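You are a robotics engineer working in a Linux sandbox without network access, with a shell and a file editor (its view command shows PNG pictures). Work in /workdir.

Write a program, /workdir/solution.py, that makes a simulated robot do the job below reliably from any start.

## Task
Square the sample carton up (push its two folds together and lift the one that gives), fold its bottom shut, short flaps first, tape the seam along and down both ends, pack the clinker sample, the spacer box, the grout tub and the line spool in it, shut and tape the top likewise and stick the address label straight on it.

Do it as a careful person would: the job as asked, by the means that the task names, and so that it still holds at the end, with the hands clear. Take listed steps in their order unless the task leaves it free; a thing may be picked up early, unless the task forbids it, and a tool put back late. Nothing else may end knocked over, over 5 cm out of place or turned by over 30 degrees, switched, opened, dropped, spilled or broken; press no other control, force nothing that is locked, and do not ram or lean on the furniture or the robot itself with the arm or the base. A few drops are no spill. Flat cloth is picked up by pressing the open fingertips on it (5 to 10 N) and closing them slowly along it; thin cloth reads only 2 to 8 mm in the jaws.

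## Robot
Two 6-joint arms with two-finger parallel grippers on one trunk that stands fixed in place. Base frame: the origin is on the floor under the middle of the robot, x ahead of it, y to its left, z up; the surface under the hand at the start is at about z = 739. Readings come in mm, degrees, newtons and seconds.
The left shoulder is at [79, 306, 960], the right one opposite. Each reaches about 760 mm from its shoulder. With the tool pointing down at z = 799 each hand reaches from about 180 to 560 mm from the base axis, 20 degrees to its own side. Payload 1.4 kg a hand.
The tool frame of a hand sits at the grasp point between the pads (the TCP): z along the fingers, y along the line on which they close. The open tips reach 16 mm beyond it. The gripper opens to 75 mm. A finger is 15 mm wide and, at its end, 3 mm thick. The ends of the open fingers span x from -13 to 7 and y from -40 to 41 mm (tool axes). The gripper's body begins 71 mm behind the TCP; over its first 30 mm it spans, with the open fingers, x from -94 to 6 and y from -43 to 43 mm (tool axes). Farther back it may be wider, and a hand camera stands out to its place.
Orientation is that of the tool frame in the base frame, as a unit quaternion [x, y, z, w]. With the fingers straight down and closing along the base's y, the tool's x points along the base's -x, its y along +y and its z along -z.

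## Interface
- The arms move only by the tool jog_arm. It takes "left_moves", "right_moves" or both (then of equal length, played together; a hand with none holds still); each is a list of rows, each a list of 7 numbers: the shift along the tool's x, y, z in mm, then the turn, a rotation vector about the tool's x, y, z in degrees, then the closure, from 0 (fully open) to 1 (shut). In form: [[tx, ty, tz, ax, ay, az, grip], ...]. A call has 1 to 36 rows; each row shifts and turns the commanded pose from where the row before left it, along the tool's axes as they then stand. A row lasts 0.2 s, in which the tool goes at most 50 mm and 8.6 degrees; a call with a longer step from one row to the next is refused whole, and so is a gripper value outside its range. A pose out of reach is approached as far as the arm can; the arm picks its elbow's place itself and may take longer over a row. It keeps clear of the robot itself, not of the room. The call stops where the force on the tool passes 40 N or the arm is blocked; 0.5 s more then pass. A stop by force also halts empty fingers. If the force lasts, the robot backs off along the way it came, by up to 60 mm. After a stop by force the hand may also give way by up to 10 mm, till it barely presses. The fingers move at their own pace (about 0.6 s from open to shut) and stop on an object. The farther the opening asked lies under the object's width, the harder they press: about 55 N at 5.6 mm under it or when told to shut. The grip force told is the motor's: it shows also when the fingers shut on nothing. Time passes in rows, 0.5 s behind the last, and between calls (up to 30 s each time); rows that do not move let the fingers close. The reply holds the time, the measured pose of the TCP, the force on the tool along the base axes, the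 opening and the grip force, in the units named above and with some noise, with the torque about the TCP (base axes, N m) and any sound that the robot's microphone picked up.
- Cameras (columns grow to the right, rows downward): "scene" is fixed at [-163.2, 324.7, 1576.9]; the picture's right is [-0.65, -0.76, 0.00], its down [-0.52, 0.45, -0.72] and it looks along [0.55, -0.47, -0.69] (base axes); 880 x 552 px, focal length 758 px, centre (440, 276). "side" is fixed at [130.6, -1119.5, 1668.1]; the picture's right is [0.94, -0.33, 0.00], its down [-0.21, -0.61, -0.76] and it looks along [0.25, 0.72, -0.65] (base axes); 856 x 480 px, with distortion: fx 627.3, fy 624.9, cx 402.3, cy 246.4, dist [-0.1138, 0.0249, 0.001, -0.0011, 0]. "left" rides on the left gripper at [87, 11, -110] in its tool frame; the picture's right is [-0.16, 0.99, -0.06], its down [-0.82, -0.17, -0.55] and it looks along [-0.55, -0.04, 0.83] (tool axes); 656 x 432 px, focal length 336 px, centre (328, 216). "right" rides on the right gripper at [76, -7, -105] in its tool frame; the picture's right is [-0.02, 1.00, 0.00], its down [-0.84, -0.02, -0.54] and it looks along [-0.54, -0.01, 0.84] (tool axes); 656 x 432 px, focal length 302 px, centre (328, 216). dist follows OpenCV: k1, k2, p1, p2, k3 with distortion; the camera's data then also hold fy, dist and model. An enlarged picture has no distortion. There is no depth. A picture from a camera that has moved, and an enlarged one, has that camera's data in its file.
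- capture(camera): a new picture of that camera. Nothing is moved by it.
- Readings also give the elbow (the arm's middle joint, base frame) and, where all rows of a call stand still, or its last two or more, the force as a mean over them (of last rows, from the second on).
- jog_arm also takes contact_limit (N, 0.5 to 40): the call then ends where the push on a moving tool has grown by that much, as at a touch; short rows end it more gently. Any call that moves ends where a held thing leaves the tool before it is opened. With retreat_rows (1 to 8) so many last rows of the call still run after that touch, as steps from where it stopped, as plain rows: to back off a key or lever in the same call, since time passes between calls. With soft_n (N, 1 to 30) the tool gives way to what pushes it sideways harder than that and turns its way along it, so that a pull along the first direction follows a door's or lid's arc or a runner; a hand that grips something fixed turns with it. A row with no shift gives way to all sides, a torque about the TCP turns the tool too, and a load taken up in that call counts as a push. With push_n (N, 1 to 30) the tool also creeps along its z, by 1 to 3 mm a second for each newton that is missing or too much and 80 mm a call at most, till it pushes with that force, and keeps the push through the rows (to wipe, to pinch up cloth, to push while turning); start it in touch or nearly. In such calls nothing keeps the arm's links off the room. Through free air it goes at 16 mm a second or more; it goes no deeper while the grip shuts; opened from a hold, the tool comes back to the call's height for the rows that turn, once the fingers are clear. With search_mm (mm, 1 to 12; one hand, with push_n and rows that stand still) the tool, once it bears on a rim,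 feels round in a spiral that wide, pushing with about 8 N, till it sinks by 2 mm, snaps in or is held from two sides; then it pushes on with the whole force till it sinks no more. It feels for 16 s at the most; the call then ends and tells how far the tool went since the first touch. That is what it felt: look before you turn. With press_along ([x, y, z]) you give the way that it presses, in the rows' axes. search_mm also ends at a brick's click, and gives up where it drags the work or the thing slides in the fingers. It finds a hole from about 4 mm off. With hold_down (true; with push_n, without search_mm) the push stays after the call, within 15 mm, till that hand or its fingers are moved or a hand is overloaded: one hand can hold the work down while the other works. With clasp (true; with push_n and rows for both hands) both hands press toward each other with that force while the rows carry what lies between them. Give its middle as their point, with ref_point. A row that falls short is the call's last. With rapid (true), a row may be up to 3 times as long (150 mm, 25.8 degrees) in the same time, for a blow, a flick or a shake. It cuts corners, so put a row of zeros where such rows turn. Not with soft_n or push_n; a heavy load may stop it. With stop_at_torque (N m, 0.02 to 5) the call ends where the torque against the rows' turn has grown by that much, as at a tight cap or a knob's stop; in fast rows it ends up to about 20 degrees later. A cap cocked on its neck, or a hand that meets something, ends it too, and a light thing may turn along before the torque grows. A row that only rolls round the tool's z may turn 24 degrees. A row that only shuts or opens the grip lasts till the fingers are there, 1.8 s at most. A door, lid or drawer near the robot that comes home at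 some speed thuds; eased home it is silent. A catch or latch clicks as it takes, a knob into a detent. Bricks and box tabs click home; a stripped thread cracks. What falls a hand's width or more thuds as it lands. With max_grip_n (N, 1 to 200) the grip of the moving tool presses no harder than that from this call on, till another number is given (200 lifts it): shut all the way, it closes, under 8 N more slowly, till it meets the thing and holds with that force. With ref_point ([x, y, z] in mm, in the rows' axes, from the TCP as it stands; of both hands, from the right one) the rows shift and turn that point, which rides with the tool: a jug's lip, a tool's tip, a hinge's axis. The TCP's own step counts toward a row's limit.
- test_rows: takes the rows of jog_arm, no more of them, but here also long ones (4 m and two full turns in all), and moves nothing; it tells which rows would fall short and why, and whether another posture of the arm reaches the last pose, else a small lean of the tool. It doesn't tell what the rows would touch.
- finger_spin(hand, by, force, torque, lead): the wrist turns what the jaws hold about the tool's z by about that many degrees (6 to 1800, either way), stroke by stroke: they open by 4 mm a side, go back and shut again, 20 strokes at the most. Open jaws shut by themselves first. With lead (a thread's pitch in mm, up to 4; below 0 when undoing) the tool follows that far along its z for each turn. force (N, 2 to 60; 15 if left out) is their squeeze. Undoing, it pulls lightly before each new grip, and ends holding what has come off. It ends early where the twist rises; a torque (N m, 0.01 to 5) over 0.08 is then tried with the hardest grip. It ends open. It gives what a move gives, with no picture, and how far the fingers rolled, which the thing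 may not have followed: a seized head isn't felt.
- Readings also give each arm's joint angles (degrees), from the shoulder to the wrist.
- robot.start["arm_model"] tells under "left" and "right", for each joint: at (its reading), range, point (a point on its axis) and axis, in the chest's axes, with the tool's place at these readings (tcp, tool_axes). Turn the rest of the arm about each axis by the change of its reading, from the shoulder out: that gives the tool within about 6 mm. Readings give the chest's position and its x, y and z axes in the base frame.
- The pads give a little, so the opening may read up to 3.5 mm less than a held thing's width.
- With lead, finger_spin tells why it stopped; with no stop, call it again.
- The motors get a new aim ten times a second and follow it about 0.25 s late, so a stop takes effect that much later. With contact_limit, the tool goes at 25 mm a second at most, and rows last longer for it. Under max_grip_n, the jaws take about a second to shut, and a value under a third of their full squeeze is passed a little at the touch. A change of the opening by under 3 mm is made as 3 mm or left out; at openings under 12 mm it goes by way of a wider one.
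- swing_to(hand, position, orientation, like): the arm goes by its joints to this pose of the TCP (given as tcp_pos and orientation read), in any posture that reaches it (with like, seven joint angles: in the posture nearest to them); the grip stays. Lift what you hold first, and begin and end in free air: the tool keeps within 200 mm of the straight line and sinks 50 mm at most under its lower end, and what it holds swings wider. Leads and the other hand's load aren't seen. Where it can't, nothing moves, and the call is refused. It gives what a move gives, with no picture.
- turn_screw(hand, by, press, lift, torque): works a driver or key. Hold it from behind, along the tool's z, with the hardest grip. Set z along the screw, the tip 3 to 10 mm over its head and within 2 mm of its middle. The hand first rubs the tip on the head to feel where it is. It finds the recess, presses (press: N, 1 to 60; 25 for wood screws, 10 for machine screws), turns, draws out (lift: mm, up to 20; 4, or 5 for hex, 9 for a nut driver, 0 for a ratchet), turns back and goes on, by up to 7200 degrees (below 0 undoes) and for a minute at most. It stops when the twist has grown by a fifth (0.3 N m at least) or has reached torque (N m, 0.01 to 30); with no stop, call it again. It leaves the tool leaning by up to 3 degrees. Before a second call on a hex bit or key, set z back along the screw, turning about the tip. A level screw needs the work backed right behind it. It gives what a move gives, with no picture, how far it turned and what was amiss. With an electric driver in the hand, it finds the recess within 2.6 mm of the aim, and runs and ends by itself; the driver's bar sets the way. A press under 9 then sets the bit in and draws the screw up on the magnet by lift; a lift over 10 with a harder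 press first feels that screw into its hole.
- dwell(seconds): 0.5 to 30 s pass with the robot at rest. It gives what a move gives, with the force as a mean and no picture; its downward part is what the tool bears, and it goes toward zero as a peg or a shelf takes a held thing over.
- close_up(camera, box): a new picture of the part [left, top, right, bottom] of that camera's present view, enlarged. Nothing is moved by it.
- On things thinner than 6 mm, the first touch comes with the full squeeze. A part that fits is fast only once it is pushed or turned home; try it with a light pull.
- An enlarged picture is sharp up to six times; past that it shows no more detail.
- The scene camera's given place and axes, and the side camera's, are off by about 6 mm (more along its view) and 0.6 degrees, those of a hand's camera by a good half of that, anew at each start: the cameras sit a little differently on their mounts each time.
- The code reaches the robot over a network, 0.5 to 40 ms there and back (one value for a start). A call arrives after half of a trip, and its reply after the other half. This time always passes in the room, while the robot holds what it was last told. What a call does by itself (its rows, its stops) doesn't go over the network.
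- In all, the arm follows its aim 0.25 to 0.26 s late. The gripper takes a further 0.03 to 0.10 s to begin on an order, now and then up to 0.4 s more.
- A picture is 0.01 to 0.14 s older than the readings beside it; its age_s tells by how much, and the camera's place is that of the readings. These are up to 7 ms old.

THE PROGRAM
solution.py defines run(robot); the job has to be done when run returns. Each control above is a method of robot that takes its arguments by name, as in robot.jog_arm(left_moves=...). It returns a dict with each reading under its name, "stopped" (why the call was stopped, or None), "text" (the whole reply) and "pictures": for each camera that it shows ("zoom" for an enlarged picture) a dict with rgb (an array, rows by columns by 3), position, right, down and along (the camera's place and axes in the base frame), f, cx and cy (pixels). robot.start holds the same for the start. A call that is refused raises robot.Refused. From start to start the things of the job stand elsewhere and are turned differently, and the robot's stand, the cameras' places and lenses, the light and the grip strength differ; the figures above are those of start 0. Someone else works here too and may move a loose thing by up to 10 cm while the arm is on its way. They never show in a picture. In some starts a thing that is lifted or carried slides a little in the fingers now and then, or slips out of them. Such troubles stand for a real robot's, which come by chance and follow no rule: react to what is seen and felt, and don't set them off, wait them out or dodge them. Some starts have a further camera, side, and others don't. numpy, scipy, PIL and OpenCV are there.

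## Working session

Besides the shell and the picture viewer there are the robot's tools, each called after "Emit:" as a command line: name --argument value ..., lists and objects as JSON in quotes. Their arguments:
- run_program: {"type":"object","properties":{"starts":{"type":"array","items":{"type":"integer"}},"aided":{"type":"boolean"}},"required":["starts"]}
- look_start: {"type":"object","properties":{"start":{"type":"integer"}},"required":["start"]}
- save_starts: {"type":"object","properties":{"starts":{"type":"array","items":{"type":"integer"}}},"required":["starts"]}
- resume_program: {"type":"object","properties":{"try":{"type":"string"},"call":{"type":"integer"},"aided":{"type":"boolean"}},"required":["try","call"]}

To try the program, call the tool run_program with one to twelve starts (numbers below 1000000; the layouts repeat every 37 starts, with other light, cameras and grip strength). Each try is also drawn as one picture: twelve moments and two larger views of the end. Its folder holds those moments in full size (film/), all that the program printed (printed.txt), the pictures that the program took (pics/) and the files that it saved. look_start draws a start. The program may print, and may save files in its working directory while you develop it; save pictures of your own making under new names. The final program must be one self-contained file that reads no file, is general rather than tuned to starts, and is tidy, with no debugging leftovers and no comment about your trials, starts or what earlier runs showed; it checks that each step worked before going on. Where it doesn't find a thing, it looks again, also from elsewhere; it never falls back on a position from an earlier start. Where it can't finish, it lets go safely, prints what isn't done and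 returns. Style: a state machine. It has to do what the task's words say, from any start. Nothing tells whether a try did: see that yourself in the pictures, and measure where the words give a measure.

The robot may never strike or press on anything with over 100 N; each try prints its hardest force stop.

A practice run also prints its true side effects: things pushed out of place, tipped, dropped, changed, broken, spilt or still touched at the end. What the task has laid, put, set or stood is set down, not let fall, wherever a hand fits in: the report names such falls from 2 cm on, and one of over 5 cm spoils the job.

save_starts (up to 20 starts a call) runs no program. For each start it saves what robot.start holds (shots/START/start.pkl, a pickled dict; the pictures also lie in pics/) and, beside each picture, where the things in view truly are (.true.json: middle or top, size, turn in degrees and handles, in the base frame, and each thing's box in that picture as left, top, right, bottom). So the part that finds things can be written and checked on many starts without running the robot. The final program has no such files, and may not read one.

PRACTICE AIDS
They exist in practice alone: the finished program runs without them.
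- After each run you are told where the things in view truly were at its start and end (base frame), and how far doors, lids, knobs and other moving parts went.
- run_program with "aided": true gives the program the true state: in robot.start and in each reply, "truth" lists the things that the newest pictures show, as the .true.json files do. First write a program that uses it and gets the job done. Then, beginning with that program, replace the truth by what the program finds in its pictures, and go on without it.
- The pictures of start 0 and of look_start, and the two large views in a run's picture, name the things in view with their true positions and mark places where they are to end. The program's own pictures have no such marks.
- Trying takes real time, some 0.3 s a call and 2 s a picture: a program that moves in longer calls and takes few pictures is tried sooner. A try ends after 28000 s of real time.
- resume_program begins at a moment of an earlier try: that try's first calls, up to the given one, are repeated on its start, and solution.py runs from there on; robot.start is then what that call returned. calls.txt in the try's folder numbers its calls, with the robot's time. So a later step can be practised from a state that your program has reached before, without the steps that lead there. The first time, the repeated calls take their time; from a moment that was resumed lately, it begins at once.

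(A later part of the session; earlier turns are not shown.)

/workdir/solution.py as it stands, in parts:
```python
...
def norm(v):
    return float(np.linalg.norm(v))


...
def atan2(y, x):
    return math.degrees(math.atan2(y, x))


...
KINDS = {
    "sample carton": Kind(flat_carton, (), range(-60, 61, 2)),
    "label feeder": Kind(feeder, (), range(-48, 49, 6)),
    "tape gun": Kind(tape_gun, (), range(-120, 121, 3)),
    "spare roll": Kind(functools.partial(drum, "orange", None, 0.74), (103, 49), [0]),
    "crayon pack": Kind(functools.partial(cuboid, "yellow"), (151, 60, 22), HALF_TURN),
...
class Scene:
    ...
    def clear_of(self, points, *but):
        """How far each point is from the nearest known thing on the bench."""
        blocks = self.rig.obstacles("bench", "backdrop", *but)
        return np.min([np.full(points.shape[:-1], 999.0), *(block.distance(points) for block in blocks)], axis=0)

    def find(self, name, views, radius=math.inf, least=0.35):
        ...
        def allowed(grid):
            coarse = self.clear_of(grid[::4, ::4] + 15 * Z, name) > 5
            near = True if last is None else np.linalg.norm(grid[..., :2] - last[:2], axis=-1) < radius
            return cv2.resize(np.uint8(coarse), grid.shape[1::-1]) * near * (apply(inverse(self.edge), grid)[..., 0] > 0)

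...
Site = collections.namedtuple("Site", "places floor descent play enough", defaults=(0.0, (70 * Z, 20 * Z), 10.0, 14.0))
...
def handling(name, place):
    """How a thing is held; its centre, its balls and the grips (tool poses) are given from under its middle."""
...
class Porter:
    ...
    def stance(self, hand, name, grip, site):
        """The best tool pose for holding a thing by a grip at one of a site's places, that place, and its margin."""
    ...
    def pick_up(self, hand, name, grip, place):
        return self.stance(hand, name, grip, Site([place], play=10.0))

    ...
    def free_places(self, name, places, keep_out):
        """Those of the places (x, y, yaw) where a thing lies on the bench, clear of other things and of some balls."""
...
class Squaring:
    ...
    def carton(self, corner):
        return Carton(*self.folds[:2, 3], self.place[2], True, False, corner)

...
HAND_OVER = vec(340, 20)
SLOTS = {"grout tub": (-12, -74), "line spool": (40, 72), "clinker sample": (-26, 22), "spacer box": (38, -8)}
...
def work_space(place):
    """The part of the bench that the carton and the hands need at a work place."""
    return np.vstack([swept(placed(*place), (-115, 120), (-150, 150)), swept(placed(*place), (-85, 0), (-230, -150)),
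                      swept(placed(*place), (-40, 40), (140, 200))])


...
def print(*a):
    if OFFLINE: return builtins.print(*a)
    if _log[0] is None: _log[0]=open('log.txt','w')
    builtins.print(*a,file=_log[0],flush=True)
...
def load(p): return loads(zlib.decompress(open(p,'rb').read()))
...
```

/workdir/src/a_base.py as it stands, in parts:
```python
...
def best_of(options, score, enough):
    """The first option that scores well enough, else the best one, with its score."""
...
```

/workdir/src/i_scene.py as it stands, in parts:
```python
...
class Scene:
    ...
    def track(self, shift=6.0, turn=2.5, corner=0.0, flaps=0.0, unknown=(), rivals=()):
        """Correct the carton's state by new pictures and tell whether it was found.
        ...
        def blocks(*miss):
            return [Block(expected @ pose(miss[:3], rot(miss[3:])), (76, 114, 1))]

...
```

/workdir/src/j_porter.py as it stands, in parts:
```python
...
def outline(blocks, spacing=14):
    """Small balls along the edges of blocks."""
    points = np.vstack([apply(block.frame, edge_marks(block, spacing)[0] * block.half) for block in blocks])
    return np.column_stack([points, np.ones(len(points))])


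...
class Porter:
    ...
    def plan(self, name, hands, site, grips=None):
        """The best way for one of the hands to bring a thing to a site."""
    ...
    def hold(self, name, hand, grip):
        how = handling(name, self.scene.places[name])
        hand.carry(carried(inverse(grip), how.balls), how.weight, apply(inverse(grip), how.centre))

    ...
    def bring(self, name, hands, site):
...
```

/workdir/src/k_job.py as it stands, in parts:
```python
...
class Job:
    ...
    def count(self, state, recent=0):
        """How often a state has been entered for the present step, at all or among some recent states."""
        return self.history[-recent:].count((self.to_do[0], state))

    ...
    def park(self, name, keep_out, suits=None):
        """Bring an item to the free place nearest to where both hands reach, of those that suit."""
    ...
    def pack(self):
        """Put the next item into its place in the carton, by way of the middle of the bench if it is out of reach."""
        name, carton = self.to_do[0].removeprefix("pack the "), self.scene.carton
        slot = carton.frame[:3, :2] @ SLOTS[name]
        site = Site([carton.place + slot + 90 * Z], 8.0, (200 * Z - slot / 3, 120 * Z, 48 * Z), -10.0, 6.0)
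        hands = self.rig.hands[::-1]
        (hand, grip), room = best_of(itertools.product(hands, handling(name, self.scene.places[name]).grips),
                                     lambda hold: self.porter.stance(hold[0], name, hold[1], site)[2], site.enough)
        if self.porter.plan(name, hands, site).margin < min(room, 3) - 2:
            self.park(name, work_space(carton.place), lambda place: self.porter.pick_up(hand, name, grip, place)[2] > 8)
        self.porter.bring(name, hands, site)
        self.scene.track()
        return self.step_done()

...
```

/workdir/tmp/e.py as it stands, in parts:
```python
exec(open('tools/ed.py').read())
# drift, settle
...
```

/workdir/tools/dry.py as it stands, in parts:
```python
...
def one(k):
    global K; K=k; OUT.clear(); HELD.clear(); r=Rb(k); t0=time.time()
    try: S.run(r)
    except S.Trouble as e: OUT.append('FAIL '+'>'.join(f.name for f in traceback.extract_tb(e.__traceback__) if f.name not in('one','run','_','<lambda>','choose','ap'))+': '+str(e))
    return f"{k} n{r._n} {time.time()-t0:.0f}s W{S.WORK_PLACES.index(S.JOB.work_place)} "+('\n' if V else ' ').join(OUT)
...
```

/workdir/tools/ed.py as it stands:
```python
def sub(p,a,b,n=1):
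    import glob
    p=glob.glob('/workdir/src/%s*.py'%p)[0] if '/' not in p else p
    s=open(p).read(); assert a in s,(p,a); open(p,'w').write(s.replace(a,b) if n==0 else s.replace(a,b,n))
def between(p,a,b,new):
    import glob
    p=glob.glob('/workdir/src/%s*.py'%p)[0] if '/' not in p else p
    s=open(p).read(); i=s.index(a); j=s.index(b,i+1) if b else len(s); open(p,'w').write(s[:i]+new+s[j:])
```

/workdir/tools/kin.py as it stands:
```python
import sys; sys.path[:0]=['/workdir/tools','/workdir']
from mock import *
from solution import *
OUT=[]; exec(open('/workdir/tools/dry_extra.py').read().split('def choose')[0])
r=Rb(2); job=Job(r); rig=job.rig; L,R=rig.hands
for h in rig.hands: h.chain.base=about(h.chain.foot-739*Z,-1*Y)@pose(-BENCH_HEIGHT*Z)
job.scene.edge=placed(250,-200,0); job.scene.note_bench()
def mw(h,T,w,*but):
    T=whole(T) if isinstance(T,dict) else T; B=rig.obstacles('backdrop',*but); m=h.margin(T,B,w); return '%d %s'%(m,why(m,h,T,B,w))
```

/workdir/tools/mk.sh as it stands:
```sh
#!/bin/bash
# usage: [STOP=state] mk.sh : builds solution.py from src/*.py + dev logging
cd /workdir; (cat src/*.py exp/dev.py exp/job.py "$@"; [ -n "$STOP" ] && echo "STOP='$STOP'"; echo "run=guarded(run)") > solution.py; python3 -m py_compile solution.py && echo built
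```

```bash
cd /workdir && cat > tmp/g2.py <<'E'
exec(open('/workdir/tools/kin.py').read())
import solution as S
d=S.load('runs/090_start11/f11.pkl')
for n,p in d['places'].items(): print(n,p)
for n,t in d['truth'].items():
    if not n.startswith('sample carton '): print('T',n,np.round(t['centre']),t.get('yaw'))
E
python3 tmp/g2.py; grep -iE 'spare|tape gun' runs/090_start11/printed.txt | head -5; for d in runs/08[5-9]* runs/090*; do grep -H -m3 -E 'gauge|find spare|find crayon' $d/log.txt | cut -c1-110; done
```

```text
sample carton [ 447.7 -320.8  -19.4]
label feeder [ 599.4 -107.3   -8.3]
tape gun [ 526.5 -717.9  -14.1]
spare roll [ 510.  -705.9    0.   107.2   53.7]
crayon pack [568.5 120.9 151.4 139.9  56.4  19.6]
grout tub [389.1   5.6   0.   52.9  38.4]
line spool [496.   -0.3   0.   49.2  35.1]
spacer box [465.   67.6  30.2  83.   49.3  33.8]
clinker sample [373.7  96.5  30.5 119.9  53.9  23.9]
T clinker sample [373.  95. 761.] -150.0
T spacer box [463.  66. 766.] -150.0
T grout tub [387.   4. 768.] 99.0
T line spool [494.  -2. 767.] 144.0
T address label [ 598. -109.  824.] -98.0
T label feeder [ 624. -113.  786.] -98.0
T crayon pack [567. 119. 759.] -28.0
T red tape gun [ 488. -726.  778.] -2.0
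T pouch pack [819. -16. 770.] -86.0
T spare tape roll [ 440. -902.  773.] -60.0
T sample carton [ 360. -283.  880.] -62.0
runs/085_start0/log.txt:  gauge (-9 6 0) 0.8 resid 1.2 W (470, -225, 32) ['scene', 'side']
runs/085_start1/log.txt:  gauge (5 3 0) -0.1 resid 1.3 W (485, -200, 34) ['scene', 'side']
runs/085_start2/log.txt:  gauge (-11 -1 0) -0.1 resid 1.6 W (445, -250, 28) ['scene', 'side']
runs/085_start3/log.txt:  gauge (0 -6 0) -0.8 resid 1.3 W (470, -225, 32) ['scene', 'side']
runs/085_start4/log.txt:  gauge (-2 -1 0) -0.3 resid 1.0 W (470, -225, 32) ['scene', 'side']
runs/085_start5/log.txt:  gauge (6 0 0) -0.2 resid 1.2 W (470, -225, 32) ['scene', 'side']
runs/086_start0/log.txt:  gauge (-9 7 0) 0.7 resid 1.0 W (470, -225, 32) ['scene', 'side']
runs/086_start2/log.txt:  gauge (-12 -1 0) -0.1 resid 1.2 W (445, -250, 28) ['scene', 'side']
runs/086_start6/log.txt:  gauge (1 2 0) -0.0 resid 1.1 W (470, -225, 32) ['scene', 'side']
runs/087_start0/log.txt:  gauge (-9 6 0) 0.6 resid 1.1 W (445, -250, 28) ['scene', 'side']
runs/087_start1/log.txt:  gauge (5 2 0) -0.1 resid 1.2 W (485, -200, 34) ['scene', 'side']
runs/087_start2/log.txt:  gauge (-11 -1 0) -0.1 resid 2.0 W (445, -250, 28) ['scene', 'side']
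runs/087_start30/log.txt:  gauge (1 0 0) -0.0 resid 1.4 W (445, -250, 28) ['scene', 'side']
runs/087_start6/log.txt:  gauge (1 1 0) -0.1 resid 1.1 W (470, -225, 32) ['scene', 'side']
runs/087_start7/log.txt:  gauge (-9 3 0) -0.1 resid 1.1 W (445, -250, 28) ['scene', 'side']
runs/088_start0/log.txt:  gauge (-9 7 0) 0.8 resid 0.7 W (445, -250, 28) ['scene', 'side']
runs/088_start10/log.txt:  gauge (0 4 0) 0.6 resid 1.8 W (470, -225, 32) ['scene', 'side']
runs/088_start2/log.txt:  gauge (-11 -1 0) -0.1 resid 1.6 W (445, -250, 28) ['scene', 'side']
runs/088_start7/log.txt:  gauge (-9 2 0) -0.1 resid 0.7 W (445, -250, 28) ['scene', 'side']
runs/088_start8/log.txt:  gauge (1 -1 0) -0.6 resid 2.1 W (470, -225, 32) ['scene', 'side']
runs/088_start9/log.txt:  gauge (-8 7 0) 0.7 resid 1.0 W (470, -225, 32) ['scene', 'side']
runs/089_start10/log.txt:  gauge (0 4 0) 0.6 resid 2.0 W (470, -225, 32) ['scene', 'side']
runs/089_start7/log.txt:  gauge (-9 2 0) -0.1 resid 1.2 W (445, -250, 28) ['scene', 'side']
runs/089_start8/log.txt:  gauge (0 -1 0) -0.6 resid 1.6 W (470, -225, 32) ['scene', 'side']
runs/090_start0/log.txt:  gauge (-8 7 0) 0.8 resid 1.0 W (470, -225, 32) ['scene', 'side']
runs/090_start10/log.txt:  gauge (-1 4 0) 0.6 resid 1.6 W (470, -225, 32) ['scene', 'side']
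runs/090_start11/log.txt:  gauge (11 30 0) 4.6 resid 166.6 W (445, -250, 28) ['scene', 'side']
runs/090_start2/log.txt:  gauge (-11 -1 0) -0.1 resid 0.9 W (445, -250, 28) ['scene', 'side']
runs/090_start7/log.txt:  gauge (-9 3 0) -0.1 resid 1.2 W (445, -250, 28) ['scene', 'side']
runs/090_start9/log.txt:  gauge (-8 7 0) 0.7 resid 1.1 W (470, -225, 32) ['scene', 'side']
```

```bash
cd /workdir && cat src/f_find.py | sed -n 1,160p; grep -n "SURVEY" -A6 src/e_calib.py | head -12
```

```text
# ---------------------------------------------------------------- finding things

COLOURS = {  # hue, its tolerance, least and most saturation, least and most brightness
    "blue": (212, 30, 0.3, 1.2, 0.15, 1.2), "green": (135, 40, 0.3, 1.2, 0.1, 1.2),
    "yellow": (52, 14, 0.55, 1.2, 0.4, 1.2), "orange": (27, 15, 0.45, 1.2, 0.35, 1.2),
    "red": (0, 15, 0.55, 1.2, 0.3, 1.2), "brick": (355, 24, 0.25, 0.75, 0.15, 0.9),
    "white": (0, 999, -0.2, 0.28, 0.55, 1.2), "dark": (0, 999, -0.2, 0.45, -0.2, 0.48),
}


def likeness(rgb, colour):
    """How well pixels match a named colour, from 0 to 1."""
    hue, tolerance, *limits = COLOURS[colour]
    h, s, v = cv2.cvtColor(np.float32(rgb).reshape(-1, 1, 3) / 255, cv2.COLOR_RGB2HSV)[:, 0].T
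    inside = np.min([s - limits[0], limits[1] - s, v - limits[2], limits[3] - v], axis=0)
    return (np.exp(-(wrap(h - hue) / tolerance) ** 4 / 2) * np.clip(0.5 + inside / 0.16, 0, 1)).reshape(rgb.shape[:-1])


def contrasts(rgb):
    """Colours in a space where equal steps are about equally telling."""
    mix = np.float32([[0.33, 0.33, 0.33], [1.4, -1.4, 0], [0.45, 0.45, -0.9]])
    return cv2.transform(cv2.log(np.float32(rgb).reshape(len(rgb), -1, 3) + 30), mix).reshape(rgb.shape)


def edge_marks(block, spacing):
    """Points along a block's edges, in units of its half size, and the edges' directions there."""
    if block.rounding:
        angles = np.linspace(0, 360, max(8, int(8 * block.rounding / spacing)), endpoint=False)
        return np.array([[(cos(a), sin(a), z), (-sin(a), cos(a), 0)] for z in (-1, 1) for a in angles]).swapaxes(0, 1)
    marks = []
    for axis, half in enumerate(block.half):
        count = int(2 * half / spacing)
        marks += [[np.roll(((2 * k + 1) / count - 1, *corner), axis), np.roll(X, axis)]
                  for corner in itertools.product((-1, 1), repeat=2) for k in range(count)]
    return np.reshape(marks, (-1, 2, 3)).swapaxes(0, 1)


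def from_above(views, height):
    """The bench at one height as seen from straight above: a grid of points and the views' median colour at each."""
    grid = bench_grid(height, 2)
    layers = np.full((len(views), *grid.shape), 999, np.int16)
    for layer, view in zip(layers, views):
        seen = view.shows(grid) & (view.scale(grid) < 2.4)
        layer[seen] = view.colours(grid)[seen]
    middle = np.maximum((layers < 999).sum(0) - 1, 0) // 2
    return grid, np.take_along_axis(np.sort(layers, axis=0), middle[None], 0)[0] % 999


def scan(shape, sizes, yaws, views, allowed):
    """The likeliest places (x, y, yaw) of a shape, by the outline and the colours of its top."""
    blocks = shape(0, 0, 0, *sizes)
    tops = [np.abs(block.frame[2, :3]) @ block.half + block.frame[2, 3] for block in blocks]
    blocks = [block for block, top in zip(blocks, tops) if top > max(tops) - 14]
    grid, picture = from_above(views, max(tops) - 2)
    along_x, along_y = np.gradient(cv2.GaussianBlur(contrasts(picture), (0, 0), 0.8), axis=(0, 1))
    edges = ((along_x + 1j * along_y) ** 2).sum(2) / ((along_x ** 2 + along_y ** 2).sum(2) + 0.025 ** 2)
    edges = [cv2.GaussianBlur(np.float32(part), (0, 0), 1.5) for part in (edges.real, edges.imag)]
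    outline, directions, patches = [], [], []
    for block in blocks:
        marks, along = edge_marks(block, 3)
        up = marks @ block.frame[2, :3] > 0.95
        outline.append(apply(block.frame, marks[up] * block.half))
        directions.append(along[up] @ block.frame[:2, :3].T @ (1, 1j))
        if block.colour:
            patches.append((apply(block.frame, 0.83 * marks[up] * block.half), likeness(picture, block.colour)))

    def gathered(field, points, weights, yaw):
        cells = np.rint(points @ rot(yaw * Z)[:2].T / 2).astype(int)
        reach = np.abs(cells).max()
        kernel = np.zeros((2 * reach + 1, 2 * reach + 1), np.float32)
        np.add.at(kernel, tuple((cells + reach).T), weights / len(points))
        return cv2.filter2D(np.float32(field), -1, kernel, borderType=cv2.BORDER_CONSTANT)

    scores = []
    for yaw in yaws:
        across = -(np.concatenate(directions) * complex(cos(yaw), sin(yaw))) ** 2
        score = sum(gathered(part, np.vstack(outline), weights, yaw) for part, weights in zip(edges, (across.real, across.imag)))
        for points, field in patches:
            score *= 0.05 + gathered(field, points, 1.0, yaw)
        scores.append(score)
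    best, places = np.max(scores, axis=0) * allowed(grid), []
    least = 0.6 * best.max()
    while len(places) < 3 and best.max() > least:
        cell = np.unravel_index(best.argmax(), best.shape)
        places.append((*grid[cell][:2], yaws[np.argmax([score[cell] for score in scores])]))
        best[np.linalg.norm(grid - grid[cell], axis=2) < 25] = 0
    return places


def in_sight(view, points, blocks):
    seen = view.shows(points)
    for block in blocks:
        seen &= ~block.hides(points, view.frame[:3, 3])
    return seen


def edge_profiles(view, pixels, along, across, reach):
    """For each pixel, how clearly an edge of its direction shows at each step across it, from 0 to 1."""
    steps = np.arange(-reach - 1, reach + 2, dtype=np.float32)[:, None]
    lines = np.float32(pixels)[:, None] + steps * np.float32(across)[:, None]
    changes = []
    for offset in (-4, -2, 0, 2, 4):
        colours = contrasts(sample(view.rgb, lines + offset * np.float32(along)[:, None]))
        changes.append(colours[:, 2:] - colours[:, :-2])
    strength = np.sqrt((np.mean(changes, axis=0) ** 2).sum(2))
    peaks = (strength == ndimage.maximum_filter1d(strength, 3)) * sample(view.open, lines[:, 1:-1], cv2.INTER_NEAREST)
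    doubt = 0.025 ** 2 + 4 * np.median(strength, axis=1, keepdims=True) ** 2 + 3 * np.var(changes, axis=0).sum(2)
    return peaks * strength ** 2 / (strength ** 2 + doubt)


def fit(shape, guess, spread, views, others=()):
    """The parameters near a guess at which a shape's edges lie best on the views' edges, and how well (0 to 1)."""
    random = np.random.default_rng(0)
    guess, spread = np.asarray(guess, float), np.asarray(spread, float)
    free = np.diag(spread)[spread > 0]
    marks = [edge_marks(block, 16) for block in shape(*guess)]

    def points_at(x):
        return np.vstack([apply(block.frame, mark[0] * block.half) for block, mark in zip(shape(*(guess + x @ free)), marks)])

    x, scatter, quality = np.zeros(len(free)), np.eye(len(free)), 0.0
    for _ in range(3):
        blocks, points = shape(*(guess + x @ free)), points_at(x)
        directions = np.vstack([mark[1] @ block.frame[:3, :3].T for block, mark in zip(blocks, marks)])
        moved = np.array([points + directions] + [points_at(x + 0.01 * e) for e in np.eye(len(x))])
        parts = []
        for view in views:
            pixels = view.project(points)
            shifts = view.project(moved) - pixels
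            seen = in_sight(view, points, [*blocks, *others]) & (np.linalg.norm(shifts[0], axis=1) * view.scale(points) > 0.3)
            if seen.any():
                step = np.maximum(1, 0.8 / view.scale(points[seen]))[:, None]
                along = unit(shifts[0, seen])
                across = along[:, ::-1] * (1, -1)
                parts.append(((view, pixels[seen], along * step, across * step), (shifts[1:, seen] * across / step).sum(2) / 0.01))
        if not parts:
            break
        slopes = np.hstack([part[1] for part in parts])
        reach = int(np.clip(2.5 * np.linalg.norm(scatter @ slopes, axis=0).max(), 14, 60))
        profiles = np.vstack([edge_profiles(*part[0], reach) for part in parts])
        middles = np.arange(len(profiles)) * profiles.shape[1] + reach
        shift, scatter = np.zeros(len(x)), np.vstack([scatter, 0.15 * np.eye(len(x))])
        for _ in range(7):
            width = 2 * int(np.clip(0.35 * np.linalg.norm(scatter @ slopes, axis=0).mean(), 1, 6)) + 1
            soft = ndimage.uniform_filter1d(ndimage.maximum_filter1d(profiles, width), width)
            soft[:, [0, -1]] = 0
            trials = shift + random.normal(size=(400, len(scatter))) @ scatter
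            offsets = np.clip(np.rint(trials @ slopes), -reach, reach).astype(int)
            hits = soft.ravel()[middles + offsets].sum(1)
            best = trials[np.argsort(((x + trials) ** 2).sum(1) - hits)[:30]]
            shift, quality = best.mean(0), hits.max() / (len(profiles) + 5)
            scatter = 1.2 * (best - shift) / math.sqrt(len(best))
        x += shift
    return guess + x @ free, quality
5:SURVEY = {"left": [(-4, 30, 67, 75, 83, -70), (19, 40, 51, 75, 85, -101), (63, 26, 106, 10, 130, -108),
6-                   (77, -5, 134, 27, 132, -89), (81, 26, 97, 67, 138, -99), (34, 40, 51, 75, 89, 12),
7-                   (46, 33, 62, 71, 76, 89), (3, -6, 147, -5, 65, 108), (-32, -16, 141, 56, 38, 68),
8-                   (-46, -14, 144, 47, 43, 101)],
9-          "right": [(37, 36, 61, 72, 96, 62), (60, 30, 97, 76, 131, -49), (76, -20, 144, 32, 133, -95),
10-                    (54, -6, 134, 61, 138, -79), (-3, 23, 72, 76, 96, -67), (-28, 38, 53, 79, 99, -23),
11-                    (-54, 26, 69, 78, 72, 101), (-4, -14, 149, 6, 66, 90), (-46, -6, 145, 3, 53, 106),
```

```bash
cd /workdir && cat > tmp/e1.py <<'E'
exec(open('tools/ed.py').read())
sub('i_','coarse = self.clear_of(grid[::4, ::4] + 15 * Z, name) > 5','coarse = self.clear_of(grid[::4, ::4] * (1, 1, 0) + 20 * Z, name) > 5')
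E
python3 tmp/e1.py; tools/mk.sh; cat > tmp/d20.py <<'E'
import sys; sys.argv=['x']
src=open('tools/dry.py').read().split("if __name__")[0]; exec(src)
print(one(20))
from solution import *
job=S.JOB; P=job.porter; L,R=job.rig.hands; name='clinker sample'; carton=job.scene.carton
for n,p in job.scene.places.items(): builtins.print(n,p)
slot = carton.frame[:3, :2] @ SLOTS[name]
site = Site([carton.place + slot + 90 * Z], 8.0, (200 * Z - slot / 3, 120 * Z, 48 * Z), -10.0, 6.0)
G=handling(name,job.scene.places[name]).grips
spots = sorted(itertools.product(range(240, 600, 15), range(-160, 440, 15)), key=lambda spot: norm(spot - HAND_OVER))
places = list(P.free_places(name,[(*spot, yaw) for spot in spots for yaw in KINDS[name].yaws[::3]],work_space(carton.place)))
builtins.print(len(places),places[:12])
for h in (R,L):
  for g in G:
    m=P.stance(h,name,g,site)[2]
    if m>-4: builtins.print(h.side,round(atan2(g[0,2],-g[2,2])),'%.1f'%m,'here %.0f'%P.pick_up(h,name,g,job.scene.places[name])[2],max((round(P.pick_up(h,name,g,p)[2]),p) for p in places))
E
python3 tmp/d20.py
```

```text
built
20 n350 50s W1 (-29 20 -6) L:tub L:sam sq 0/62/0 0/16/-24 R:gun/0 R:gun/0 R:tub L:spo R:spo FAIL pack>park: there is no room to set the clinker sample aside
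sample carton [ 465. -320.    0.]
label feeder [683. -12.  -7.]
tape gun [ 504.9 -615.8   23.7]
spare roll [ 544.9 -895.8    0.   103.    49. ]
crayon pack [662.7 208.    0.  151.   60.   22. ]
grout tub [ 517.6 -267.5  125.    51.    40. ]
line spool [ 476.5 -118.1  125.    52.    35. ]
spacer box [458.  55.  26.  78.  47.  34.]
clinker sample [525. 125. 120. 118.  53.  25.]
418 [(465, 155, 0), (480, 155, 0), (480, 155, 30), (480, 155, 150), (465, 170, 60), (450, 185, 90), (480, 170, 0), (480, 170, 30), (480, 170, 150), (495, 155, 0), (495, 155, 150), (465, 185, 60)]
right 5 -1.0 here -163 (-103, (555, -10, 120))
right -10 -0.4 here -156 (8, (570, 5, 150))
right 10 1.7 here -168 (-117, (585, -55, 120))
right 15 1.2 here -164 (-102, (570, -40, 120))
right 20 -3.5 here -160 (-104, (555, -10, 120))
```

```bash
cd /workdir && sed -i 's/work_space(carton.place)))$/outline(carton.blocks())))/' tmp/d20.py && cat > tmp/e1.py <<'E'
exec(open('tools/ed.py').read())
sub('k_','self.park(name, work_space(carton.place), lambda place','self.park(name, outline(carton.blocks()), lambda place')
E
python3 tmp/e1.py; tools/mk.sh; python3 tmp/d20.py | head -1
python3 - <<'E'
import pickle,numpy as np
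L=pickle.load(open('/workdir/tmp/lay.pkl','rb'))
L[9]['tape gun']=np.array([553,-420,49.]); L[23]['tape gun']=np.array([530,-492,71.]); L[11]['tape gun']=np.array([509,-705,-18.])
pickle.dump(L,open('/workdir/tmp/lay.pkl','wb'))
E
```

```text
built
20 n350 51s W1 (-29 20 -6) L:tub L:sam sq 0/62/0 0/16/-24 R:gun/0 R:gun/0 R:tub L:spo R:spo FAIL pack>park: there is no room to set the clinker sample aside
```

```bash
cd /workdir && cat >> tmp/d20.py <<'E'
g=G[4] if round(atan2(G[4][0,2],-G[4][2,2]))==10 else G[3]
for x in range(420,620,20):
    builtins.print(x,*['%4d'%max(P.pick_up(R,name,g,(x,y,a))[2] for a in range(0,180,15)) for y in range(-80,160,20)])
builtins.print(carton.place)
E
python3 tmp/d20.py | tail -18
```

```text
clinker sample [525. 125. 120. 118.  53.  25.]
545 [(465, 155, 0), (480, 155, 0), (480, 155, 30), (480, 155, 150), (465, 170, 60), (450, 185, 90), (540, 5, 60), (540, -10, 0), (540, -25, 120), (480, 170, 0), (480, 170, 30), (480, 170, 150)]
right 5 -1.0 here -163 (5, (540, -10, 120))
right -10 -0.4 here -156 (11, (555, -10, 150))
right 10 1.7 here -168 (6, (540, -10, 120))
right 15 1.2 here -164 (2, (540, -10, 120))
right 20 -3.5 here -160 (9, (555, -10, 0))
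420   -7   -3    5    8   10    1    5   10   10   12    8 -110
440   -9   -3    2    0   -3    0    2   -2   -3    8 -104 -118
460  -13   -4   -1    1   -4    4   -8   -4   -5 -104 -117 -131
480  -13  -11   -4    9    1    0    1   -2 -104 -117 -131 -145
500  -15  -13   -2   -2    6    5    8 -110 -118 -131 -145 -159
520  -14   -6   -5    0    7    5 -103 -121 -133 -146 -159 -173
540  -10  -10   -9   -3 -102 -114 -125 -137 -149 -161 -174 -188
560  -11  -11 -103 -102 -120 -130 -141 -153 -165 -177 -190 -203
580 -105 -102 -118 -127 -137 -147 -158 -169 -181 -193 -205 -218
600 -120 -128 -136 -145 -154 -164 -175 -186 -197 -209 -221 -233
[ 485. -200.   35.]
```

```bash
cd /workdir && cat > tmp/e1.py <<'E'
exec(open('tools/ed.py').read())
between('k_','''        (hand, grip), room = best_of(itertools.product(hands''','''        self.porter.bring(name, hands, site)
        self.scene.track()''','''        holds = sorted(((self.porter.stance(hand, name, grip, site)[2], hand, grip) for hand in hands
                        for grip in handling(name, self.scene.places[name]).grips), key=lambda hold: -min(hold[0], site.enough))
        least = max(min(holds[0][0], 3) - 2 * self.count(self.pack), -3)

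        def handy(place):
            return any(room > least + 1 and self.porter.pick_up(hand, name, grip, place)[2] > 5 for room, hand, grip in holds[:4])

        if self.porter.plan(name, hands, site).margin < least:
            self.park(name, outline(carton.blocks()), handy)
''')
E
cat tools/ed.py; python3 tmp/e1.py; sed -n '/def pack/,/def peel/p' src/k_job.py; tools/mk.sh;  python3 -u tools/dry.py 20 11
```

```text
def sub(p,a,b,n=1):
    import glob
    p=glob.glob('/workdir/src/%s*.py'%p)[0] if '/' not in p else p
    s=open(p).read(); assert a in s,(p,a); open(p,'w').write(s.replace(a,b) if n==0 else s.replace(a,b,n))
def between(p,a,b,new):
    import glob
    p=glob.glob('/workdir/src/%s*.py'%p)[0] if '/' not in p else p
    s=open(p).read(); i=s.index(a); j=s.index(b,i+1) if b else len(s); open(p,'w').write(s[:i]+new+s[j:])
    def pack(self):
        """Put the next item into its place in the carton, by way of the middle of the bench if it is out of reach."""
        name, carton = self.to_do[0].removeprefix("pack the "), self.scene.carton
        slot = carton.frame[:3, :2] @ SLOTS[name]
        site = Site([carton.place + slot + 90 * Z], 8.0, (200 * Z - slot / 3, 120 * Z, 48 * Z), -10.0, 6.0)
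        hands = self.rig.hands[::-1]
        holds = sorted(((self.porter.stance(hand, name, grip, site)[2], hand, grip) for hand in hands
                        for grip in handling(name, self.scene.places[name]).grips), key=lambda hold: -min(hold[0], site.enough))
        least = max(min(holds[0][0], 3) - 2 * self.count(self.pack), -3)

        def handy(place):
            return any(room > least + 1 and self.porter.pick_up(hand, name, grip, place)[2] > 5 for room, hand, grip in holds[:4])

        if self.porter.plan(name, hands, site).margin < least:
            self.park(name, outline(carton.blocks()), handy)
        self.porter.bring(name, hands, site)
        self.scene.track()
        return self.step_done()

    def peel_label(self):
built
20 n586 72s W1 (-29 20 -6) L:tub L:sam sq 0/62/0 0/16/-24 R:gun/0 R:gun/0 R:tub L:spo R:spo L:sam [1] R:sam L:box [1] R:box R:gun/0 R:gun/0
11 n551 54s W2 (-33 7 5) L:sam [5] R:box sq 25/48/-36 0/16/0 R:gun/0 R:gun/0 R:tub R:spo [4] R:sam L:box [2] R:box R:gun/0 R:gun/0
```

```bash
cd /workdir; (timeout 1700 python3 -u tools/dry.py 7 2 12 14 15 16 17 18 19 21 22 23 24 25 26 27 28 29 31 32 33 34 35 36 9 > tmp/dry.txt 2>&1 &) ; sleep 330; cat tmp/dry.txt
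```

```text
7 n512 72s W2 (-1 -12 5) sq 0/35/0 0/16/-24 R:gun/25 R:gun/5 R:tub L:spo [6] R:spo [1] R:sam [0] R:box R:gun/5 R:gun/10
2 n483 55s W0 (1 7 -26) sq 0/35/-24 0/16/-24 R:gun/10 R:tub [2] R:spo [4] R:sam L:box [1] R:box R:gun/10
12 n506 55s W0 (40 -67 0) sq 0/35/-12 0/16/0 R:gun/0 R:gun/0 R:tub [1] R:spo [2] R:sam L:box [0] R:box R:gun/0 R:gun/0
14 n516 44s W0 sq 0/35/0 0/16/-24 L:sam R:gun/0 R:gun/0 R:tub [1] R:spo [4] R:sam L:box [0] R:box R:gun/0 R:gun/0
15 n514 70s W0 (-9 -54 0) R:gun/15 sq 0/48/24 0/16/-36 R:gun/5 R:tub [7] R:spo L:sam [4] R:sam [2] R:box R:gun/5 R:gun/5
16 n527 78s W0 (-28 -17 0) L:box R:gun/0 sq 25/48/-36 0/16/-12 R:gun/0 R:tub L:spo R:spo [4] R:sam [3] R:box R:gun/0 R:gun/0
17 n554 69s W1 (4 -41 0) L:box (-16 -21 0) sq 25/48/-36 0/16/0 R:gun/0 [0] R:tub R:tub L:spo [7] R:spo L:sam [1] R:sam L:box [2] R:box R:gun/0
18 n526 69s W0 (-3 -81 0) R:gun/0 sq 0/35/-48 0/16/0 R:gun/0 R:gun/0 R:tub [6] R:spo [2] R:sam L:box [1] R:box R:gun/0 R:gun/0
19 n488 63s W1 (-30 -54 21) R:gun/0 sq 0/35/-24 0/16/0 R:gun/0 R:tub [1] R:spo [0] R:sam [2] R:box R:gun/0 R:gun/0
21 n551 63s W1 (1 -18 8) R:gun/0 sq 0/35/0 0/16/-24 R:gun/0 R:tub L:spo R:spo L:sam [1] R:sam L:box [0] R:box R:gun/0 R:gun/0
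```

Emit:
run_program --starts '[7,2,11,12,14,15,16,17,18,19,20,21]' --aided true

```text
start 7: the program ran to its end; ended at 1773 s after 1588 calls; force stops 0; side effects: none; picture: runs/091_start7/film.png
truly, at the start (base frame, mm): sample carton middle [446.0, -208.0, 750.0], turned -85.0 degrees; clinker sample middle [425.0, -16.0, 761.0], turned 24.0 degrees; sample carton inside top [402.0, -211.0, 832.0], turned -85.0 degrees; spacer box middle [412.0, 145.0, 766.0], turned -28.0 degrees; grout tub middle [379.0, 54.0, 769.0], turned 20.0 degrees; line spool middle [340.0, 284.0, 765.0], turned 153.0 degrees; address label middle [592.0, 49.0, 823.0], turned -83.0 degrees; sample carton left bottom flap middle [357.0, -185.0, 757.0], turned to 0.0 degrees (shut 90.0, open 0.0); sample carton front bottom flap middle [355.0, -215.0, 750.0], turned to 0.0 degrees (shut 90.0, open 0.0); sample carton left wall middle [444.0, -178.0, 757.0], turned to 2.0 degrees (shut 90.0, open 0.0); sample carton back bottom flap middle [368.0, -374.0, 760.0], turned to 0.0 degrees (shut 90.0, open 0.0); sample carton right bottom flap middle [374.0, -404.0, 753.0], turned to -0.0 degrees (shut 90.0, open 0.0); sample carton back wall middle [459.0, -367.0, 760.0], turned to 178.0 degrees (shut 90.0, open 0.0); sample carton left top flap middle [531.0, -171.0, 757.0], turned to 0.0 degrees (shut 90.0, open 0.0); sample carton front top flap middle [537.0, -200.0, 750.0], turned to 0.0 degrees (shut 90.0, open 0.0); sample carton right wall middle [461.0, -397.0, 753.0], turned to 2.0 degrees (shut 90.0, open 0.0)
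truly, at the end (base frame, mm): sample carton middle [520.0, -213.0, 801.0], turned -60.0 degrees; clinker sample middle [412.0, -247.0, 768.0], turned 120.0 degrees; sample carton inside top [449.0, -254.0, 756.0], turned -60.0 degrees; spacer box middle [484.0, -243.0, 773.0], turned -61.0 degrees; grout tub middle [474.0, -326.0, 776.0], turned -11.0 degrees; line spool middle [451.0, -174.0, 773.0], turned -164.0 degrees; address label middle [413.0, -272.0, 853.0], turned -151.0 degrees; sample carton back wall middle [377.0, -294.0, 801.0], turned to 90.0 degrees (shut 90.0, open 0.0); sample carton back top flap middle [413.0, -274.0, 851.0], turned to 90.2 degrees (shut 90.0, open 0.0); sample carton right top flap middle [484.0, -316.0, 848.0], turned to 89.9 degrees (shut 90.0, open 0.0); crayon pack middle [528.0, 286.0, 759.0], turned 39.0 degrees; sample carton right wall middle [504.0, -351.0, 801.0], turned to 90.0 degrees (shut 90.0, open 0.0); sample carton back bottom flap middle [413.0, -274.0, 750.0], turned to 90.0 degrees (shut 90.0, open 0.0); sample carton left top flap middle [413.0, -192.0, 848.0], turned to 89.9 degrees (shut 90.0, open 0.0); sample carton right bottom flap middle [484.0, -316.0, 754.0], turned to 89.7 degrees (shut 90.0, open 0.0); sample carton front top flap middle [484.0, -234.0, 851.0], turned to 90.2 degrees (shut 90.0, open 0.0)
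truly, parts that move: sample carton left bottom flap turns from 90 (shut) to 0 (open) degrees: 0 at the start, -0.1 to 127.8 on the way, 89.7 at the end; sample carton front bottom flap turns from 90 (shut) to 0 (open) degrees: 0 at the start, -21 to 90.3 on the way, 90 at the end; sample carton left wall turns from 90 (shut) to 0 (open) degrees: 2 at the start, 2 to 135 on the way, 90 at the end; sample carton back bottom flap turns from 90 (shut) to 0 (open) degrees: 0 at the start, -20.7 to 90.3 on the way, 90 at the end; sample carton right bottom flap turns from 90 (shut) to 0 (open) degrees: -0 at the start, -0 to 122.6 on the way, 89.7 at the end; sample carton back wall turns from 90 (shut) to 0 (open) degrees: 178 at the start, 45 to 178 on the way, 90 at the end; sample carton left top flap turns from 90 (shut) to 0 (open) degrees: 0 at the start, -2.5 to 120.2 on the way, 89.9 at the end; sample carton front top flap turns from 90 (shut) to 0 (open) degrees: 0 at the start, -20.2 to 90.3 on the way, 90.2 at the end

start 2: the program ran to its end; ended at 1647 s after 1374 calls; force stops 0; side effects: none; picture: runs/091_start2/film.png
truly, at the start (base frame, mm): sample carton middle [464.0, -227.0, 736.0], turned -54.0 degrees; clinker sample middle [412.0, -7.0, 747.0], turned -177.0 degrees; sample carton inside top [428.0, -253.0, 818.0], turned -54.0 degrees; spacer box middle [496.0, 95.0, 751.0], turned -67.0 degrees; grout tub middle [356.0, 69.0, 754.0], turned 119.0 degrees; line spool middle [510.0, -17.0, 753.0], turned 60.0 degrees; address label middle [612.0, 21.0, 809.0], turned -78.0 degrees; sample carton left bottom flap middle [375.0, -254.0, 743.0], turned to 0.0 degrees (shut 90.0, open 0.0); sample carton front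 bottom flap middle [390.0, -281.0, 736.0], turned to 0.0 degrees (shut 90.0, open 0.0); sample carton left wall middle [446.0, -203.0, 743.0], turned to 2.0 degrees (shut 90.0, open 0.0); sample carton left top flap middle [517.0, -151.0, 743.0], turned to 0.0 degrees (shut 90.0, open 0.0); sample carton back bottom flap middle [484.0, -410.0, 746.0], turned to 0.0 degrees (shut 90.0, open 0.0); sample carton front top flap middle [538.0, -173.0, 736.0], turned to 0.0 degrees (shut 90.0, open 0.0); sample carton back wall middle [558.0, -356.0, 746.0], turned to 178.0 degrees (shut 90.0, open 0.0); sample carton right bottom flap middle [505.0, -432.0, 739.0], turned to -0.0 degrees (shut 90.0, open 0.0); sample carton back top flap middle [632.0, -303.0, 746.0], turned to 0.0 degrees (shut 90.0, open 0.0)
truly, at the end (base frame, mm): sample carton middle [549.0, -176.0, 787.0], turned -55.0 degrees; clinker sample middle [444.0, -215.0, 754.0], turned -56.0 degrees; sample carton inside top [482.0, -223.0, 742.0], turned -55.0 degrees; spacer box middle [514.0, -202.0, 758.0], turned 126.0 degrees; grout tub middle [512.0, -288.0, 762.0], turned 78.0 degrees; line spool middle [467.0, -136.0, 761.0], turned 170.0 degrees; address label middle [447.0, -240.0, 839.0], turned -146.0 degrees; sample carton back wall middle [411.0, -264.0, 787.0], turned to 87.8 degrees (shut 90.0, open 0.0); sample carton back top flap middle [444.0, -241.0, 837.0], turned to 90.2 degrees (shut 90.0, open 0.0); crayon pack middle [550.0, 256.0, 745.0], turned -22.0 degrees; sample carton right top flap middle [522.0, -277.0, 834.0], turned to 89.9 degrees (shut 90.0, open 0.0); sample carton back bottom flap middle [444.0, -241.0, 736.0], turned to 90.0 degrees (shut 90.0, open 0.0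); sample carton right wall middle [544.0, -312.0, 787.0], turned to 92.2 degrees (shut 90.0, open 0.0); sample carton left top flap middle [437.0, -163.0, 834.0], turned to 89.9 degrees (shut 90.0, open 0.0); sample carton right bottom flap middle [522.0, -277.0, 740.0], turned to 89.7 degrees (shut 90.0, open 0.0); sample carton front top flap middle [515.0, -199.0, 837.0], turned to 90.2 degrees (shut 90.0, open 0.0)
truly, parts that move: sample carton left bottom flap turns from 90 (shut) to 0 (open) degrees: 0 at the start, -0.3 to 126.7 on the way, 89.7 at the end; sample carton front bottom flap turns from 90 (shut) to 0 (open) degrees: 0 at the start, -21.5 to 90.3 on the way, 90 at the end; sample carton left wall turns from 90 (shut) to 0 (open) degrees: 2 at the start, 2 to 135 on the way, 92.2 at the end; sample carton left top flap turns from 90 (shut) to 0 (open) degrees: 0 at the start, -1.7 to 121.3 on the way, 89.9 at the end; sample carton back bottom flap turns from 90 (shut) to 0 (open) degrees: 0 at the start, -20.6 to 90.3 on the way, 90 at the end; sample carton front top flap turns from 90 (shut) to 0 (open) degrees: 0 at the start, -20.6 to 90.3 on the way, 90.2 at the end; sample carton back wall turns from 90 (shut) to 0 (open) degrees: 178 at the start, 45 to 178 on the way, 87.8 at the end; sample carton right bottom flap turns from 90 (shut) to 0 (open) degrees: -0 at the start, -0.6 to 125.9 on the way, 89.7 at the end

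start 11: the program ran to its end; ended at 1771 s after 1578 calls; force stops 0; side effects: none; picture: runs/091_start11/film.png
truly, at the start (base frame, mm): clinker sample middle [379.0, -92.0, 761.0], turned 147.0 degrees; sample carton inside top [438.0, -308.0, 832.0], turned -115.0 degrees; spacer box middle [494.0, -112.0, 766.0], turned -123.0 degrees; grout tub middle [387.0, 4.0, 768.0], turned 99.0 degrees; line spool middle [494.0, -2.0, 767.0], turned 144.0 degrees; address label middle [598.0, -109.0, 824.0], turned -98.0 degrees; sample carton left bottom flap middle [412.0, -263.0, 757.0], turned to 0.0 degrees (shut 90.0, open 0.0); sample carton front bottom flap middle [396.0, -288.0, 751.0], turned to 0.0 degrees (shut 90.0, open 0.0); sample carton back bottom flap middle [327.0, -433.0, 760.0], turned to 0.0 degrees (shut 90.0, open 0.0); sample carton left wall middle [491.0, -300.0, 757.0], turned to 2.0 degrees (shut 90.0, open 0.0); sample carton back wall middle [410.0, -472.0, 760.0], turned to 178.0 degrees (shut 90.0, open 0.0); sample carton left top flap middle [570.0, -337.0, 757.0], turned to 0.0 degrees (shut 90.0, open 0.0); sample carton front top flap middle [561.0, -366.0, 751.0], turned to 0.0 degrees (shut 90.0, open 0.0); sample carton back top flap middle [492.0, -511.0, 760.0], turned to 0.0 degrees (shut 90.0, open 0.0); label feeder middle [624.0, -113.0, 786.0], turned -98.0 degrees; crayon pack middle [567.0, 119.0, 759.0], turned -28.0 degrees
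truly, at the end (base frame, mm): sample carton middle [511.0, -214.0, 801.0], turned -60.0 degrees; clinker sample middle [402.0, -246.0, 768.0], turned -61.0 degrees; sample carton inside top [440.0, -255.0, 757.0], turned -60.0 degrees; spacer box middle [475.0, -238.0, 773.0], turned -59.0 degrees; line spool middle [440.0, -172.0, 774.0], turned -96.0 degrees; address label middle [407.0, -272.0, 854.0], turned -150.0 degrees; sample carton back wall middle [369.0, -295.0, 801.0], turned to 89.6 degrees (shut 90.0, open 0.0); sample carton back top flap middle [404.0, -275.0, 852.0], turned to 90.2 degrees (shut 90.0, open 0.0); sample carton right top flap middle [476.0, -316.0, 848.0], turned to 89.9 degrees (shut 90.0, open 0.0); sample carton right wall middle [496.0, -351.0, 801.0], turned to 90.4 degrees (shut 90.0, open 0.0); sample carton back bottom flap middle [404.0, -275.0, 751.0], turned to 90.0 degrees (shut 90.0, open 0.0); sample carton left top flap middle [404.0, -193.0, 848.0], turned to 89.9 degrees (shut 90.0, open 0.0); sample carton front top flap middle [476.0, -234.0, 852.0], turned to 90.2 degrees (shut 90.0, open 0.0); red tape gun middle [470.0, -708.0, 778.0], turned -18.0 degrees; sample carton left wall middle [383.0, -158.0, 801.0], turned to 90.4 degrees (shut 90.0, open 0.0); sample carton left bottom flap middle [404.0, -193.0, 754.0], turned to 89.7 degrees (shut 90.0, open 0.0)
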